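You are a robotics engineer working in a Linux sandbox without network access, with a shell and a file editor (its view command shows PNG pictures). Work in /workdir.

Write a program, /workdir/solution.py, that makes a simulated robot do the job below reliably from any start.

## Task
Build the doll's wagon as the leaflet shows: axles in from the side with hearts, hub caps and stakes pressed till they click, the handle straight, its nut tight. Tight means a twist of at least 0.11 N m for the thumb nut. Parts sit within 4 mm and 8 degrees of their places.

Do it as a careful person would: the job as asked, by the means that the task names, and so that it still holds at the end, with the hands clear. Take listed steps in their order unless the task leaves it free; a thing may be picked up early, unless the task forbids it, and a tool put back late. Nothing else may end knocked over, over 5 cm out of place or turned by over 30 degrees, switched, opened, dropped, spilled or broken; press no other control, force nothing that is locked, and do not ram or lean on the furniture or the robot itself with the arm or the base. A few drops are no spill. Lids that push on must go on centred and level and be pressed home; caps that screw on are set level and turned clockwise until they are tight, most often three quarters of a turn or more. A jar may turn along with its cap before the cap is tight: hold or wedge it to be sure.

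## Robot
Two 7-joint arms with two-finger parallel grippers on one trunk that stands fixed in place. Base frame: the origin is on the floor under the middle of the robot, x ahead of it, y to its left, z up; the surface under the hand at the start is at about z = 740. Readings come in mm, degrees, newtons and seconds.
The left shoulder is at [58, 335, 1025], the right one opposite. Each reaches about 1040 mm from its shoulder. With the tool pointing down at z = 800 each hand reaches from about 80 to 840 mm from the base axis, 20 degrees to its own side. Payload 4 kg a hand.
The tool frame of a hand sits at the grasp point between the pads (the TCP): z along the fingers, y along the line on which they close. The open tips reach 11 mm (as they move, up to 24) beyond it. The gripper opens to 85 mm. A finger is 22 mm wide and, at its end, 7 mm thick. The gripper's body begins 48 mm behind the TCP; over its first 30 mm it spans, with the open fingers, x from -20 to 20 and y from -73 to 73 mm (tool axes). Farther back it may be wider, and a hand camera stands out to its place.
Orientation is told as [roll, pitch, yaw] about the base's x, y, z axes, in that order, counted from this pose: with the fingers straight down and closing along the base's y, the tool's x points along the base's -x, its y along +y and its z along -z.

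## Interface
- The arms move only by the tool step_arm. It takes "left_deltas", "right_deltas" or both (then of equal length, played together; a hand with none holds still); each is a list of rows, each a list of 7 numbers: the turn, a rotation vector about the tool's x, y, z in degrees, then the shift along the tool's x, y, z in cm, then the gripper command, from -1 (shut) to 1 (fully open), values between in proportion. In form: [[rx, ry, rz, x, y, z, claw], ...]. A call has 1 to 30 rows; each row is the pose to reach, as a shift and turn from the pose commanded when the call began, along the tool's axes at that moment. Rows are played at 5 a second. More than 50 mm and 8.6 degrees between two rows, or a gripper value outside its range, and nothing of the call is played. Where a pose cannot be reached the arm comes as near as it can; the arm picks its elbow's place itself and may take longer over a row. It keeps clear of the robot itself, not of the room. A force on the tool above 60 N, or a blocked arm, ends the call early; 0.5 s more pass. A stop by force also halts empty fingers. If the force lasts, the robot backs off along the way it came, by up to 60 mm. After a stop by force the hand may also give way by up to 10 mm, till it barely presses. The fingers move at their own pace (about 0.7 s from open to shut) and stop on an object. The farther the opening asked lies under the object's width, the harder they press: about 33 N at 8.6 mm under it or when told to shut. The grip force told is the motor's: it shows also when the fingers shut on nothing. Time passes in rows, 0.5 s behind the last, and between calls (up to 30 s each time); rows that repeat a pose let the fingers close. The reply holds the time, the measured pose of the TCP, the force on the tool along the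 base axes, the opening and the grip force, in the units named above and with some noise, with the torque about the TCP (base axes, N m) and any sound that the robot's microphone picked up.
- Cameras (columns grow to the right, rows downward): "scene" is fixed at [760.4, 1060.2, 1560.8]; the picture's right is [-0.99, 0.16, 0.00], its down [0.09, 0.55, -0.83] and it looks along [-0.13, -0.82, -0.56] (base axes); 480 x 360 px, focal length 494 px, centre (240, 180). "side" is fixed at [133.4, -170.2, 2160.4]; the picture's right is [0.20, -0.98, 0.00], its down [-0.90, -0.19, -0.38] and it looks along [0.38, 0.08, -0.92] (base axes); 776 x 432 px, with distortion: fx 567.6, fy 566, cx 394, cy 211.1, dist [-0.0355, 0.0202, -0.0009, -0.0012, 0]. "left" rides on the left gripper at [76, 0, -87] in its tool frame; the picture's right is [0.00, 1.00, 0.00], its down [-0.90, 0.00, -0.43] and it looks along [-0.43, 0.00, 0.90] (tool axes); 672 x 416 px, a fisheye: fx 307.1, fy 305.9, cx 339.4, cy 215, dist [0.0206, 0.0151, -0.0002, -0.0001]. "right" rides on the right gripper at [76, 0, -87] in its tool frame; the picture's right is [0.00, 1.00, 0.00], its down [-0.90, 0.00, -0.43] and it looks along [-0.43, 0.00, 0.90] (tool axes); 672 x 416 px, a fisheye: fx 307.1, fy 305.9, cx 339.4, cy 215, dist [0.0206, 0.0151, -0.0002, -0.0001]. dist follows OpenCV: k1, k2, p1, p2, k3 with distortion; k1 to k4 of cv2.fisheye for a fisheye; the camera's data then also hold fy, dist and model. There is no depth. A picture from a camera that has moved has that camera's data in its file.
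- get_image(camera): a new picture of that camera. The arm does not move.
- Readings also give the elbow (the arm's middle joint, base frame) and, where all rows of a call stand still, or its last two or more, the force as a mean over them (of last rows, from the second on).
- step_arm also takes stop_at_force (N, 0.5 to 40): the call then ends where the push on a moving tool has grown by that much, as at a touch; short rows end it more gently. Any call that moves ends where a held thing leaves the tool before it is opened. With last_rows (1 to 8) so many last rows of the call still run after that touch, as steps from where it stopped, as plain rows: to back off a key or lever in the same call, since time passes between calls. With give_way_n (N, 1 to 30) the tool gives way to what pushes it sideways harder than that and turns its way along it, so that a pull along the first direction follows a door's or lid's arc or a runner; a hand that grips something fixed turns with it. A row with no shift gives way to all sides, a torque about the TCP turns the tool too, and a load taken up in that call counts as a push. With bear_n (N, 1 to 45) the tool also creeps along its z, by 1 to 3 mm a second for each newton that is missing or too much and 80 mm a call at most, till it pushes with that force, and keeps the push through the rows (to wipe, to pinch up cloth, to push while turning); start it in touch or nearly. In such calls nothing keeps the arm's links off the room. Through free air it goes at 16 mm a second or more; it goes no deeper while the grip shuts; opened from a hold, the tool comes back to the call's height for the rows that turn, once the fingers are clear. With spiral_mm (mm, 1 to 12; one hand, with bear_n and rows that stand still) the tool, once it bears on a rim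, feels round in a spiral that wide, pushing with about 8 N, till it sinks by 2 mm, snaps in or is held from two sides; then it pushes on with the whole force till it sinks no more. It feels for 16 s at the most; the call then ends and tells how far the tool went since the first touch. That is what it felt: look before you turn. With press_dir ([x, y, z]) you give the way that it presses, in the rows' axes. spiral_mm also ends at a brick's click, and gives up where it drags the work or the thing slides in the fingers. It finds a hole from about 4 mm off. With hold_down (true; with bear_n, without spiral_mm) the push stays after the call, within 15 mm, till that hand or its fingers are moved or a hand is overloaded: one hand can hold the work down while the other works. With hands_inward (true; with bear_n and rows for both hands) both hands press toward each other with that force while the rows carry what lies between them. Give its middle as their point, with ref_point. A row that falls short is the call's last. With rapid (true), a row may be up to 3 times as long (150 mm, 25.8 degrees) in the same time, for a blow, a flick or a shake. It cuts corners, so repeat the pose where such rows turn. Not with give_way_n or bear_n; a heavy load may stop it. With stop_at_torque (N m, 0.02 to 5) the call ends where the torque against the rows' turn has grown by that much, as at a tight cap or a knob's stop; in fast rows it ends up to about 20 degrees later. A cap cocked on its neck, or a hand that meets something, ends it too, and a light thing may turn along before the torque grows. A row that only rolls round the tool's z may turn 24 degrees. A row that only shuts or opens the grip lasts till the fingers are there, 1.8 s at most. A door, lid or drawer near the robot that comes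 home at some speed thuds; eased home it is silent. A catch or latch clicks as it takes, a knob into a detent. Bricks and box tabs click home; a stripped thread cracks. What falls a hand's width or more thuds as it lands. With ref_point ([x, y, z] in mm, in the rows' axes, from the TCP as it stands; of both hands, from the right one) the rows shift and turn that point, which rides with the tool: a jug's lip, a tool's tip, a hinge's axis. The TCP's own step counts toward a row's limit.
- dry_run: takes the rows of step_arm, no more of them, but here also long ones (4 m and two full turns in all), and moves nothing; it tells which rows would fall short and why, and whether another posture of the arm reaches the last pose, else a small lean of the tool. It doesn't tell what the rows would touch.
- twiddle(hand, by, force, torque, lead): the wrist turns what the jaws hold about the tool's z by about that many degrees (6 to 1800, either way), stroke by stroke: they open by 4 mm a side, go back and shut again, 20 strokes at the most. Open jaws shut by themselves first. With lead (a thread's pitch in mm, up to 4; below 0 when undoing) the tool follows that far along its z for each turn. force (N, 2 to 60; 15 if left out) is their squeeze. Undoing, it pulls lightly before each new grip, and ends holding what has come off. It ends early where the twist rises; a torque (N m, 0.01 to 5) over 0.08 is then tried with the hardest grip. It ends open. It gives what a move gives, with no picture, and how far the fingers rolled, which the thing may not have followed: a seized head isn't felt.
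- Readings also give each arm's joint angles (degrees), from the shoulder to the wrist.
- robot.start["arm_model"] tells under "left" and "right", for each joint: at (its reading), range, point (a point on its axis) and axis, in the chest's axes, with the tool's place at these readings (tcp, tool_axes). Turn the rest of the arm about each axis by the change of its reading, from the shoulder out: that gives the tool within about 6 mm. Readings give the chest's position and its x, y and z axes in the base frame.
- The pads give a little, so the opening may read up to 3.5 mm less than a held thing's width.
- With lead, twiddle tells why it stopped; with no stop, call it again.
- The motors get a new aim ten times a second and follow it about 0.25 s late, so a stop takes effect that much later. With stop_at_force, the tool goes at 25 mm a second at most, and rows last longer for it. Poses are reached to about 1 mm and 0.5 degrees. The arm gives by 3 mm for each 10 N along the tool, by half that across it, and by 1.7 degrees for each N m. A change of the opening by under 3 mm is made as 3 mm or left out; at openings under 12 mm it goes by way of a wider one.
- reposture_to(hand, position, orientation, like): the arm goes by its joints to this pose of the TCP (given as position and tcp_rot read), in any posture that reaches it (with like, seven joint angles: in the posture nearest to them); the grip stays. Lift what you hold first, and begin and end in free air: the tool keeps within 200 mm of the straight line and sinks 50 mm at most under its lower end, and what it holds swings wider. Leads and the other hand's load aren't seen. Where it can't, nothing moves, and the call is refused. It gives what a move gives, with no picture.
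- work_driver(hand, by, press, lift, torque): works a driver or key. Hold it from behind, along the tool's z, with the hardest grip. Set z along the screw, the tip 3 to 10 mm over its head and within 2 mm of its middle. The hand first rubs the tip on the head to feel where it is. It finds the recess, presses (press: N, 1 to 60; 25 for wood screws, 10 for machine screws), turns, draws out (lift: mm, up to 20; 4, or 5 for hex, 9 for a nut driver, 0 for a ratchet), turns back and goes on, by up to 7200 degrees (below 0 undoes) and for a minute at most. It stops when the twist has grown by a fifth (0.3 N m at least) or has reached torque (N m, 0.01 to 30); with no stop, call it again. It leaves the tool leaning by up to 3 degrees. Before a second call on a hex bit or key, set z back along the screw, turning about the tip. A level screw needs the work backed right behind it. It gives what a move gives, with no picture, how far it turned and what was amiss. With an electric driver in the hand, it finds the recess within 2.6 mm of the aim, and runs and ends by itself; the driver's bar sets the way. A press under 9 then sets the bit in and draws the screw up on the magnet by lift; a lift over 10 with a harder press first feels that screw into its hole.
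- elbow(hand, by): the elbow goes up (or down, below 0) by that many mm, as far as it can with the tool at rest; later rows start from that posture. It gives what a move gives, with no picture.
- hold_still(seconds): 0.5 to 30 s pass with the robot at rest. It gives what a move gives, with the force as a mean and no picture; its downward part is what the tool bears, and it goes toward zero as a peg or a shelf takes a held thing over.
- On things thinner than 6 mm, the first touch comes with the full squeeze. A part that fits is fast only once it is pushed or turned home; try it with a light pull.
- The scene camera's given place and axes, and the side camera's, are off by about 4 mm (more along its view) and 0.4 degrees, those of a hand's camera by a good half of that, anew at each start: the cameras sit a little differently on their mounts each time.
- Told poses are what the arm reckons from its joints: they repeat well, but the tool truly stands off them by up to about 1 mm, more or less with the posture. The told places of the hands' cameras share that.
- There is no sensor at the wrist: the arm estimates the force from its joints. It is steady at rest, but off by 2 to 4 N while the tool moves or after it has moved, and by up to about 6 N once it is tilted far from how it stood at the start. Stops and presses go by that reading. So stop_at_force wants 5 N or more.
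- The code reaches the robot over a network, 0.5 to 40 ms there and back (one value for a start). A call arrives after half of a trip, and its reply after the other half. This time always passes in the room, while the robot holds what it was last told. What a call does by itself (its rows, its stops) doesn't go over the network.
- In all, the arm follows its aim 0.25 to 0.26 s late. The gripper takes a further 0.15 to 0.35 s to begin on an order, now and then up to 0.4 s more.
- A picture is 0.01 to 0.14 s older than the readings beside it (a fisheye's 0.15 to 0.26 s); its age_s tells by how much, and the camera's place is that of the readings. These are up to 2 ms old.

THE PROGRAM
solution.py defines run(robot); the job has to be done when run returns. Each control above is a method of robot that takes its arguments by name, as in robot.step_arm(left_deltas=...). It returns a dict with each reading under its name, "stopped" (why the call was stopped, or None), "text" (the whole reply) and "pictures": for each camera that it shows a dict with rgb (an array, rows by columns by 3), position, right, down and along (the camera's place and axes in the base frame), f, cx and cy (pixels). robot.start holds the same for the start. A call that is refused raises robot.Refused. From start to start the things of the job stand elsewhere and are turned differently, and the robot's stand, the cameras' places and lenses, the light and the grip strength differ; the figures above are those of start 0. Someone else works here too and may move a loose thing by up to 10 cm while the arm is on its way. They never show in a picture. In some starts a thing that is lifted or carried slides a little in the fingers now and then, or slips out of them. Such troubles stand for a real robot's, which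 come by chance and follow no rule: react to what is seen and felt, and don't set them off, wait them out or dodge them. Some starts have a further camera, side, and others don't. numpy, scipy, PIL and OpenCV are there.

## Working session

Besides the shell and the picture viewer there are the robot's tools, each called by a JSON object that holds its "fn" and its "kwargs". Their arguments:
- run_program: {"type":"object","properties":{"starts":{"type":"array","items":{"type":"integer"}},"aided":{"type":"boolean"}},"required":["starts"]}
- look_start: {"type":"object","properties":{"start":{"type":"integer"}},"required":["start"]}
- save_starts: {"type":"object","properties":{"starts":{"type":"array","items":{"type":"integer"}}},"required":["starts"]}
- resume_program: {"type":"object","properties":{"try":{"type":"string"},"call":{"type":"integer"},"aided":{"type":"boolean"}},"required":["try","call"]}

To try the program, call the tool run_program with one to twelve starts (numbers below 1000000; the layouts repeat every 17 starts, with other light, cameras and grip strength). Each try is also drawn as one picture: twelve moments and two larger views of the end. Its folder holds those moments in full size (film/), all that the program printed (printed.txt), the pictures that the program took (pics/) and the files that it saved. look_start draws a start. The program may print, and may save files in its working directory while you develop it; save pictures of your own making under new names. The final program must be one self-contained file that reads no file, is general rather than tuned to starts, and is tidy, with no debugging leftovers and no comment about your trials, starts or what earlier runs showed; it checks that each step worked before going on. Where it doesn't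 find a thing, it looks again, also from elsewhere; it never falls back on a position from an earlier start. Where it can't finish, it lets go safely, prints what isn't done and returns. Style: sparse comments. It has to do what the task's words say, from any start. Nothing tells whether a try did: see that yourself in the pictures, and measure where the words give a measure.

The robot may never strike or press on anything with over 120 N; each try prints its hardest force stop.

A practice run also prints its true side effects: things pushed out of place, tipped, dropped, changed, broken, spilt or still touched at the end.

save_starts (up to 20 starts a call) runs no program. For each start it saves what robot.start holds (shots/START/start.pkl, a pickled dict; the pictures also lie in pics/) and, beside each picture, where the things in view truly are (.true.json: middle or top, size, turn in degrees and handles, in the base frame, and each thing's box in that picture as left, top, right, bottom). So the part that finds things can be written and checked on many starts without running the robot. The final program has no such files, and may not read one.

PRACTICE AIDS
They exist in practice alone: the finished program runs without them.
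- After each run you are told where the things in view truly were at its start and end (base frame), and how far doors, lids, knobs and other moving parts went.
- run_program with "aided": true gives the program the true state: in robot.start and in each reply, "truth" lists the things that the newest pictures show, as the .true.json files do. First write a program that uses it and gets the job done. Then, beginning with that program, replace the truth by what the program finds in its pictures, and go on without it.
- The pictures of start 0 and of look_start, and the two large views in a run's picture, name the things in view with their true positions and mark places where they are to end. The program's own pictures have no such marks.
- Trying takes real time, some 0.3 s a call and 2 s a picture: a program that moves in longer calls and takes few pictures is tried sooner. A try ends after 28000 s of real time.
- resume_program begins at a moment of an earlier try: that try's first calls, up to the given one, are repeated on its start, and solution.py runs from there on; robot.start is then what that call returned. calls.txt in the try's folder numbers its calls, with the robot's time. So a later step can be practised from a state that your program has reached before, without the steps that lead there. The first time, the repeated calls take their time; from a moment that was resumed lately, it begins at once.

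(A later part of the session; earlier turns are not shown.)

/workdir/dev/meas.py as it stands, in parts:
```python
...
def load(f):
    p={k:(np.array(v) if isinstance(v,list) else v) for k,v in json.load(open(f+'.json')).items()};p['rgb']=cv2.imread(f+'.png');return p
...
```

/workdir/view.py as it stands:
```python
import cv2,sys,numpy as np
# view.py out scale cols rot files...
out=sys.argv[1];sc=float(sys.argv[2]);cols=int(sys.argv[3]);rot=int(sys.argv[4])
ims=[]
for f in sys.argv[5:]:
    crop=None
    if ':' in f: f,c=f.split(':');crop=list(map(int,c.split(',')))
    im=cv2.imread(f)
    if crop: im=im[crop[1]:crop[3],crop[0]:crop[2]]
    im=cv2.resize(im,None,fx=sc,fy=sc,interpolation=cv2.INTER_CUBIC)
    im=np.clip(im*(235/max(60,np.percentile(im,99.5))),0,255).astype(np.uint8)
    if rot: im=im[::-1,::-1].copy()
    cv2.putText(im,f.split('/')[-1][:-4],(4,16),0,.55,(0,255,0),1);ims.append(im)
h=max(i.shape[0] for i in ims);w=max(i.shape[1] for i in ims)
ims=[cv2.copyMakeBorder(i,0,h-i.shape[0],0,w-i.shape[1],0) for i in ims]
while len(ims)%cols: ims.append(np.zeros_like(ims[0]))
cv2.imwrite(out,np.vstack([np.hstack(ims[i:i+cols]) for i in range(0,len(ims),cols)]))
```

View /workdir/v/a.png

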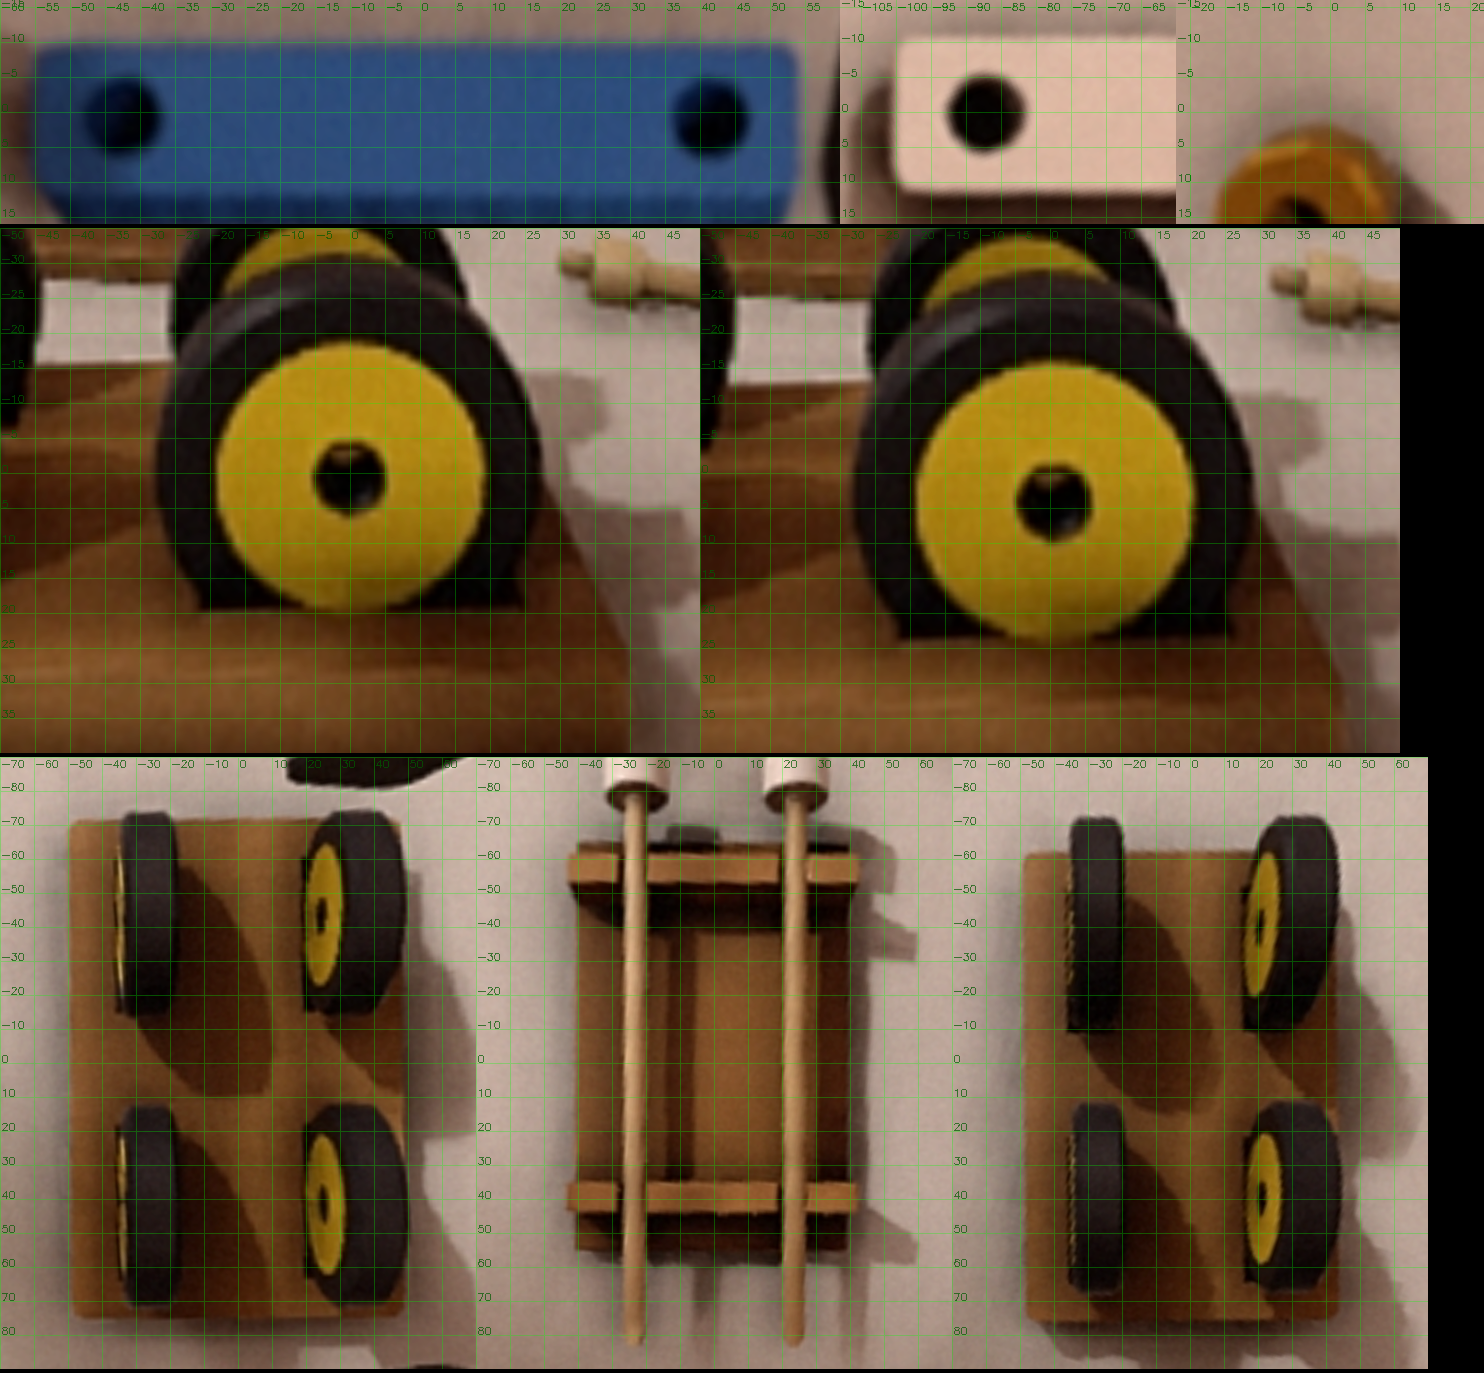

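View /workdir/v/b.png

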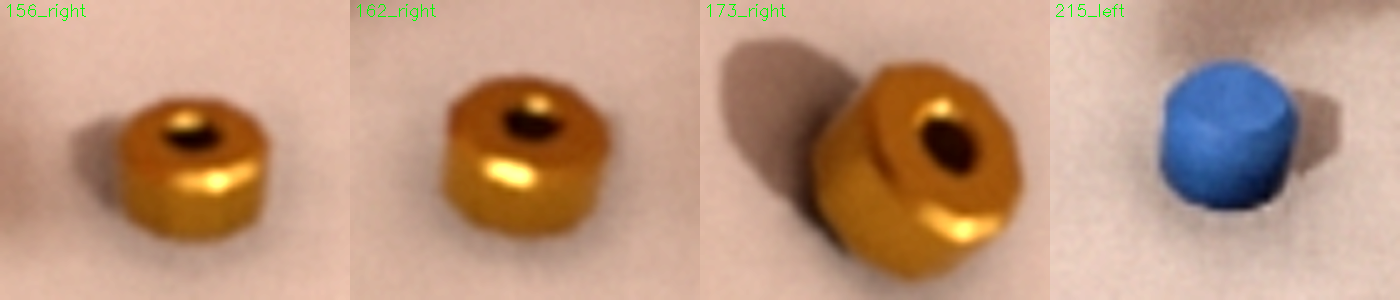

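{"fn": "save_starts", "kwargs": {"starts": [1700,1701,1702,1703,1704,1705,1706,1707]}}

```text
shots/1700: start.pkl, pics/000_scene.true.json, pics/000_right.true.json, pics/000_left.true.json, pics/000_side.true.json
shots/1701: start.pkl, pics/000_scene.true.json, pics/000_right.true.json, pics/000_left.true.json, pics/000_side.true.json
shots/1702: start.pkl, pics/000_scene.true.json, pics/000_right.true.json, pics/000_left.true.json, pics/000_side.true.json
shots/1703: start.pkl, pics/000_scene.true.json, pics/000_right.true.json, pics/000_left.true.json, pics/000_side.true.json
shots/1704: start.pkl, pics/000_scene.true.json, pics/000_right.true.json, pics/000_left.true.json, pics/000_side.true.json
shots/1705: start.pkl, pics/000_scene.true.json, pics/000_right.true.json, pics/000_left.true.json, pics/000_side.true.json
shots/1706: start.pkl, pics/000_scene.true.json, pics/000_right.true.json, pics/000_left.true.json, pics/000_side.true.json
shots/1707: start.pkl, pics/000_scene.true.json, pics/000_right.true.json, pics/000_left.true.json, pics/000_side.true.json
```

```bash
cd /workdir; python3 - <<'E'
import pickle,json,glob,numpy as np
for s in [0,1,2,3,4,5,6,7]+list(range(1700,1708)):
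    d=pickle.load(open(f'shots/{s}/start.pkl','rb'))
    T={}
    for f in glob.glob(f'shots/{s}/pics/*.true.json'):
        for t in json.load(open(f))['things']: T[t['name'],tuple(t['centre'])]=t
    b=[t for t in T.values() if 'body' in t['name']][0]
    print(s,b['centre'],b['yaw'],b['foot_top_z'],d['chest position'],d['left_position'],d['right_position'],list(d['pictures']))
E
python3 view.py v/a.png 0.7 4 1 $(for s in 1700 1701 1702 1703 1704 1705 1706 1707; do echo shots/$s/pics/000_right.png; done)
```

```text
0 [614.0, -65.0, 768.0] 93.0 [740.0, 796.0] [-0.1, -0.2, 1024.7] [477.0, 260.3, 1023.4] [520.7, -154.3, 1019.8] ['scene', 'right', 'left', 'side']
1 [597.0, 20.0, 768.0] 89.0 [740.0, 796.0] [-0.1, 0.2, 1024.9] [434.4, 150.7, 1074.7] [432.3, -155.9, 1079.2] ['scene', 'right', 'left', 'side']
2 [644.0, 26.0, 768.0] 86.0 [740.0, 796.0] [-0.1, 0.0, 1024.8] [434.3, 151.6, 1085.9] [431.6, -159.0, 1054.0] ['scene', 'right', 'left', 'side']
3 [605.0, 49.0, 768.0] 90.0 [740.0, 796.0] [-0.2, 0.1, 1024.7] [549.5, 300.7, 988.3] [448.9, -99.9, 1070.9] ['scene', 'right', 'left', 'side']
4 [598.0, -77.0, 768.0] 90.0 [740.0, 796.0] [0.2, 0.1, 1024.9] [434.6, 149.4, 1092.8] [472.4, -268.2, 1092.8] ['scene', 'right', 'left', 'side']
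5 [605.0, -51.0, 768.0] 90.0 [740.0, 796.0] [0.1, 0.0, 1024.9] [513.6, 179.2, 1005.8] [512.2, -182.4, 1034.6] ['scene', 'right', 'left', 'side']
6 [617.0, -167.0, 768.0] 91.0 [740.0, 796.0] [0.1, -0.1, 1024.8] [511.9, 183.0, 1021.9] [457.9, -292.7, 1065.0] ['scene', 'right', 'left', 'side']
7 [615.0, -187.0, 768.0] 84.0 [740.0, 796.0] [-0.2, -0.1, 1024.9] [532.8, 107.7, 996.6] [478.4, -328.7, 1019.8] ['scene', 'right', 'left', 'side']
1700 [614.0, -65.0, 768.0] 93.0 [740.0, 796.0] [0.2, 0.1, 1025.0] [466.7, 278.0, 1064.4] [506.5, -198.1, 1047.8] ['scene', 'right', 'left', 'side']
1701 [597.0, 20.0, 768.0] 89.0 [740.0, 796.0] [-0.0, -0.2, 1024.8] [496.0, 223.6, 1009.0] [506.9, -196.2, 1002.3] ['scene', 'right', 'left', 'side']
1702 [644.0, 26.0, 768.0] 86.0 [740.0, 796.0] [-0.1, 0.0, 1024.8] [504.1, 201.7, 1045.8] [495.9, -222.8, 1054.4] ['scene', 'right', 'left', 'side']
1703 [605.0, 49.0, 768.0] 90.0 [740.0, 796.0] [-0.1, 0.2, 1024.8] [511.9, 361.3, 1004.4] [518.2, -165.1, 1002.3] ['scene', 'right', 'left', 'side']
1704 [598.0, -77.0, 768.0] 90.0 [740.0, 796.0] [-0.1, 0.0, 1024.7] [529.6, 121.4, 1020.4] [404.6, -218.5, 1087.5] ['scene', 'right', 'left', 'side']
1705 [605.0, -51.0, 768.0] 90.0 [740.0, 796.0] [-0.2, 0.0, 1024.8] [488.2, 238.0, 1066.3] [424.2, -177.5, 1091.4] ['scene', 'right', 'left', 'side']
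1706 [617.0, -167.0, 768.0] 91.0 [740.0, 796.0] [-0.0, -0.1, 1024.8] [443.4, 122.8, 1051.9] [478.4, -256.9, 1026.3] ['scene', 'right', 'left', 'side']
1707 [615.0, -187.0, 768.0] 84.0 [740.0, 796.0] [-0.1, 0.0, 1024.9] [533.0, 107.4, 1019.8] [495.3, -384.6, 997.5] ['scene', 'right', 'left', 'side']
```

View /workdir/v/a.png

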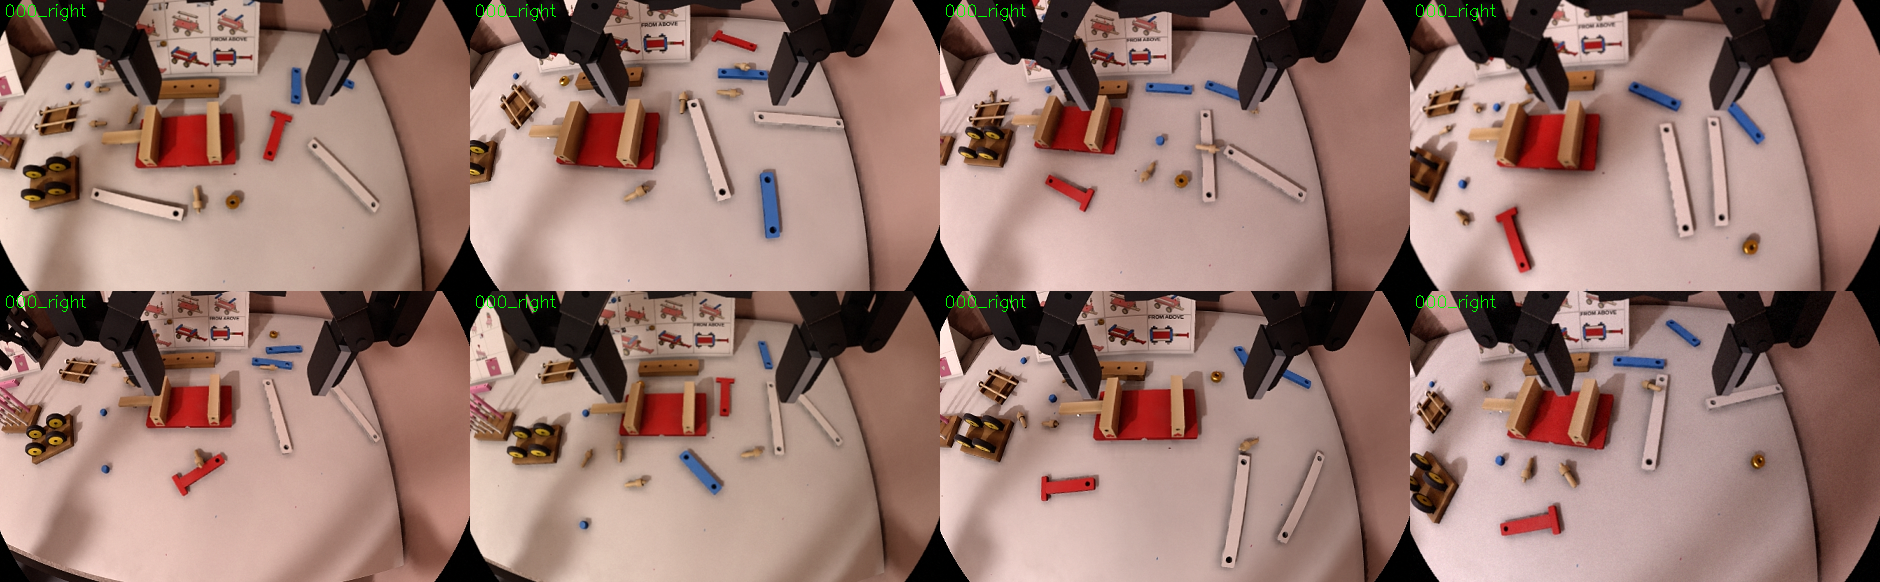

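```bash
mkdir -p /workdir/src; cd /workdir; cat > src/a_geom.py <<'E'
"""Builds the doll's wagon with two arms and their hand cameras. Lengths in mm, angles in degrees."""
import itertools

import cv2
import numpy as np
from scipy.spatial import ConvexHull
from scipy.spatial.transform import Rotation

TABLE = 740.0
X, Y, Z = np.eye(3)
inv, norm = np.linalg.inv, np.linalg.norm


class Trouble(Exception):
    """A step did not work."""


# ---------------------------------------------------------------- poses

def shift(x=0.0, y=0.0, z=0.0):
    T = np.eye(4)
    T[:3, 3] = x, y, z
    return T


def turn(vector):
    T = np.eye(4)
    T[:3, :3] = cv2.Rodrigues(np.radians(np.asarray(vector, float)))[0]
    return T


def turn_of(T):
    return Rotation.from_matrix(T[:3, :3]).as_rotvec(degrees=True)


def unit(v):
    return v / (norm(v, axis=-1, keepdims=True) + 1e-12)


def frame(origin, z, x):
    """The pose with this z axis and with its x axis as near to x as can be."""
    T = shift(*origin)
    T[:3, 2] = unit(np.asarray(z, float))
    T[:3, 1] = unit(np.cross(T[:3, 2], x))
    T[:3, 0] = np.cross(T[:3, 1], T[:3, 2])
    return T


def put(T, points):
    return np.asarray(points, float) @ T[:3, :3].T + T[:3, 3]


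def about(point, T):
    return shift(*point) @ T @ shift(*-np.asarray(point, float))


def level(x, y, yaw, z=TABLE):
    return shift(x, y, z) @ turn(Z * yaw)


def heading(v):
    return np.degrees(np.arctan2(v[1], v[0]))


def angle(a, b):
    return np.degrees(np.arccos(np.clip(unit(a) @ unit(b), -1, 1)))


def wrap(degrees):
    return (degrees + 180) % 360 - 180


def between(A, B, s):
    D = inv(A) @ B
    return A @ shift(*D[:3, 3] * s) @ turn(turn_of(D) * s)


# ---------------------------------------------------------------- shapes

class Solid:
    """A convex piece. Paint (a hole, a disc) is only seen, never touched."""

    def __init__(self, points, colour=None, paint=False):
        points = np.asarray(points, float)
        hull = ConvexHull(points)
        self.colour, self.paint = colour, paint
        self.corners = points[hull.vertices]
        self.planes = hull.equations[np.unique(hull.equations.round(3), axis=0, return_index=True)[1]]
        self.centre = (points.min(0) + points.max(0)) / 2
        self.radius = norm(points - self.centre, axis=1).max()
        step = max(5.0, self.radius / 9)
        edges = {tuple(sorted(e)) for t in hull.simplices for e in itertools.combinations(t, 2)}
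        skin = np.vstack([np.linspace(points[i], points[j], int(norm(points[i] - points[j]) / step) + 2)
                          for i, j in sorted(edges)])
        skin = skin[np.argsort(-norm(skin - self.centre, axis=1), kind="stable")]
        self.skin = skin[np.unique(np.round((skin - self.centre) / step), axis=0, return_index=True)[1]]

    def distance(self, points):
        return (points @ self.planes[:, :3].T + self.planes[:, 3]).max(-1)


def box(xs, ys, zs, colour=None, **more):
    return Solid(list(itertools.product(xs, ys, zs)), colour, **more)


def lathe(profile, colour=None, at=np.eye(4), sides=24, **more):
    """A solid round the z axis of `at`, from (z, radius) pairs."""
    a = np.arange(sides) * 2 * np.pi / sides
    return Solid(put(at, [(r * c, r * s, z) for z, r in profile for c, s in zip(np.cos(a), np.sin(a))]),
                 colour, **more)


def spot(point, normal, radius, colour="hole", proud=0.2):
    at = frame(point, normal, np.roll(normal, 1))
    return lathe([(proud - 0.05, radius), (proud, radius)], colour, at, paint=True)


def rail(length, colour):
    return [box((-length / 2, length / 2), (-11, 11), (0, 10), colour)] + [
        spot((s * (length / 2 - 13), 0, z), n, 5.5) for s in (-1, 1) for z, n in ((10, Z), (0, -Z))]


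AXLES = (62, -62)                       # the body's frame: deck top, x to the tongue, z up when on its wheels
AXLE_DEPTH, HALF_WIDTH, STUD = -44, 55, (142, 0, -30)
CORNERS = [(-87, 42), (-87, -42), (87, 42), (87, -42)]
SHAFT = 151

# Axles, caps and stakes have their origin at the leading end and go in along their z.
SHAPES = {
    "body": [box((-100, 100), (-55, 55), (-10, 0), "red"), box((73, 172), (-12, 12), (-40, -30), "wood"),
             lathe([(0, 3), (25, 3)], "steel", shift(*STUD), 12)]
            + [box((x - 11, x + 11), (-55, 55), (-56, -10), "wood") for x in AXLES]
            + [spot((x, s * 55, AXLE_DEPTH), s * Y, 3.7) for x in AXLES for s in (-1, 1)]
            + [spot((x, y, 0), Z, 3.7) for x, y in CORNERS],
    "wheel": [lathe([(-7, 26.5), (-5.5, 28), (5.5, 28), (7, 26.5)], "black", sides=32)]
             + [spot(s * 7 * Z, s * Z, 19.75, "yellow") for s in (-1, 1)]
             + [spot(s * 7 * Z, s * Z, 5, proud=0.4) for s in (-1, 1)],
    "axle": [lathe([(-SHAFT, 3.25), (-2, 3.25), (0, 1.8)], "wood", sides=16),
             lathe([(-SHAFT - 12, 8), (-SHAFT - 11, 9), (-SHAFT, 9)], "white")],
    "cap": [lathe([(-13, 7.5), (-11, 9), (0, 9)], "blue"), spot((0, 0, 0), Z, 3.7)],
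    "stake": [lathe([(-9, 3.4), (-2, 3.4), (0, 1.8)], "wood", sides=16), lathe([(-21, 8.5), (-9, 8.5)], "wood"),
              lathe([(-48, 3), (-46, 4.8), (-21, 4.8)], "wood", sides=16)],
    "long rail": rail(200, "white"),
    "short rail": rail(110, "blue"),
    "handle": [box((-11, 87), (-11, 11), (0, 9), "red"), box((87, 101), (-24, 24), (0, 9), "red"),
               spot((0, 0, 9), Z, 4.4), spot((0, 0, 0), -Z, 4.4)],
    "nut": [lathe([(0, 12), (12.5, 12), (14, 10.5)], "brass"), spot((0, 0, 14), Z, 4)],
    "rack": [box((-49, 49), (-73, 73), (0, 16), "brown")],
    "cradle": [box((-60, 60), (-40, 40), (0, 6), "brown")]
              + [box((x - 4.5, x + 4.5), (-40, 40), (6, 23), "brown") for x in (-45, 45)],
    "block": [box((-19, 19), (-80, 80), (0, 20), "brown")] + [spot((0, y, 20), Z, 3.7) for y in (-60, -20, 20, 60)],
}
E
cat > dev/feat.py <<'E'
import sys,pickle,cv2,numpy as np
import matplotlib; matplotlib.use('Agg'); import matplotlib.pyplot as plt
E
python3 dev/feat.py; python3 - <<'E'
import sys,pickle,cv2,numpy as np
ims=[]
for s,h in [(1700,'right'),(1703,'right'),(1705,'left'),(1707,'right')]:
    p=pickle.load(open(f'/workdir/shots/{s}/start.pkl','rb'))['pictures'][h]
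    I=cv2.GaussianBlur(p['rgb'].astype(np.float32),(0,0),.7)
    L=I.mean(2);m=L>np.percentile(L,55);ref=np.median(I[m],0);print(ref)
    J=np.log(I/ref+.04);a=J[...,0]-J[...,1];c=J[...,1]-J[...,2]
    f=lambda x:cv2.applyColorMap(np.clip(x*255,0,255).astype(np.uint8),cv2.COLORMAP_TURBO)[60:330,40:630]
    ims.append(np.hstack([np.clip(I/ref*190,0,255).astype(np.uint8)[60:330,40:630,::-1],f(a+.2),f(c+.2)]))
cv2.imwrite('/workdir/v/a.png',np.vstack(ims))
E
```

```text
[135.2803   116.048004 107.43552 ]
[138.10469  117.71652  114.341125]
[159.22395 134.46896 126.8383 ]
[158.67679 135.01408 133.94211]Traceback (most recent call last):
  File "/workdir/dev/feat.py", line 2, in <module>
    import matplotlib; matplotlib.use('Agg'); import matplotlib.pyplot as plt
    ^^^^^^^^^^^^^^^^^
ModuleNotFoundError: No module named 'matplotlib'
```

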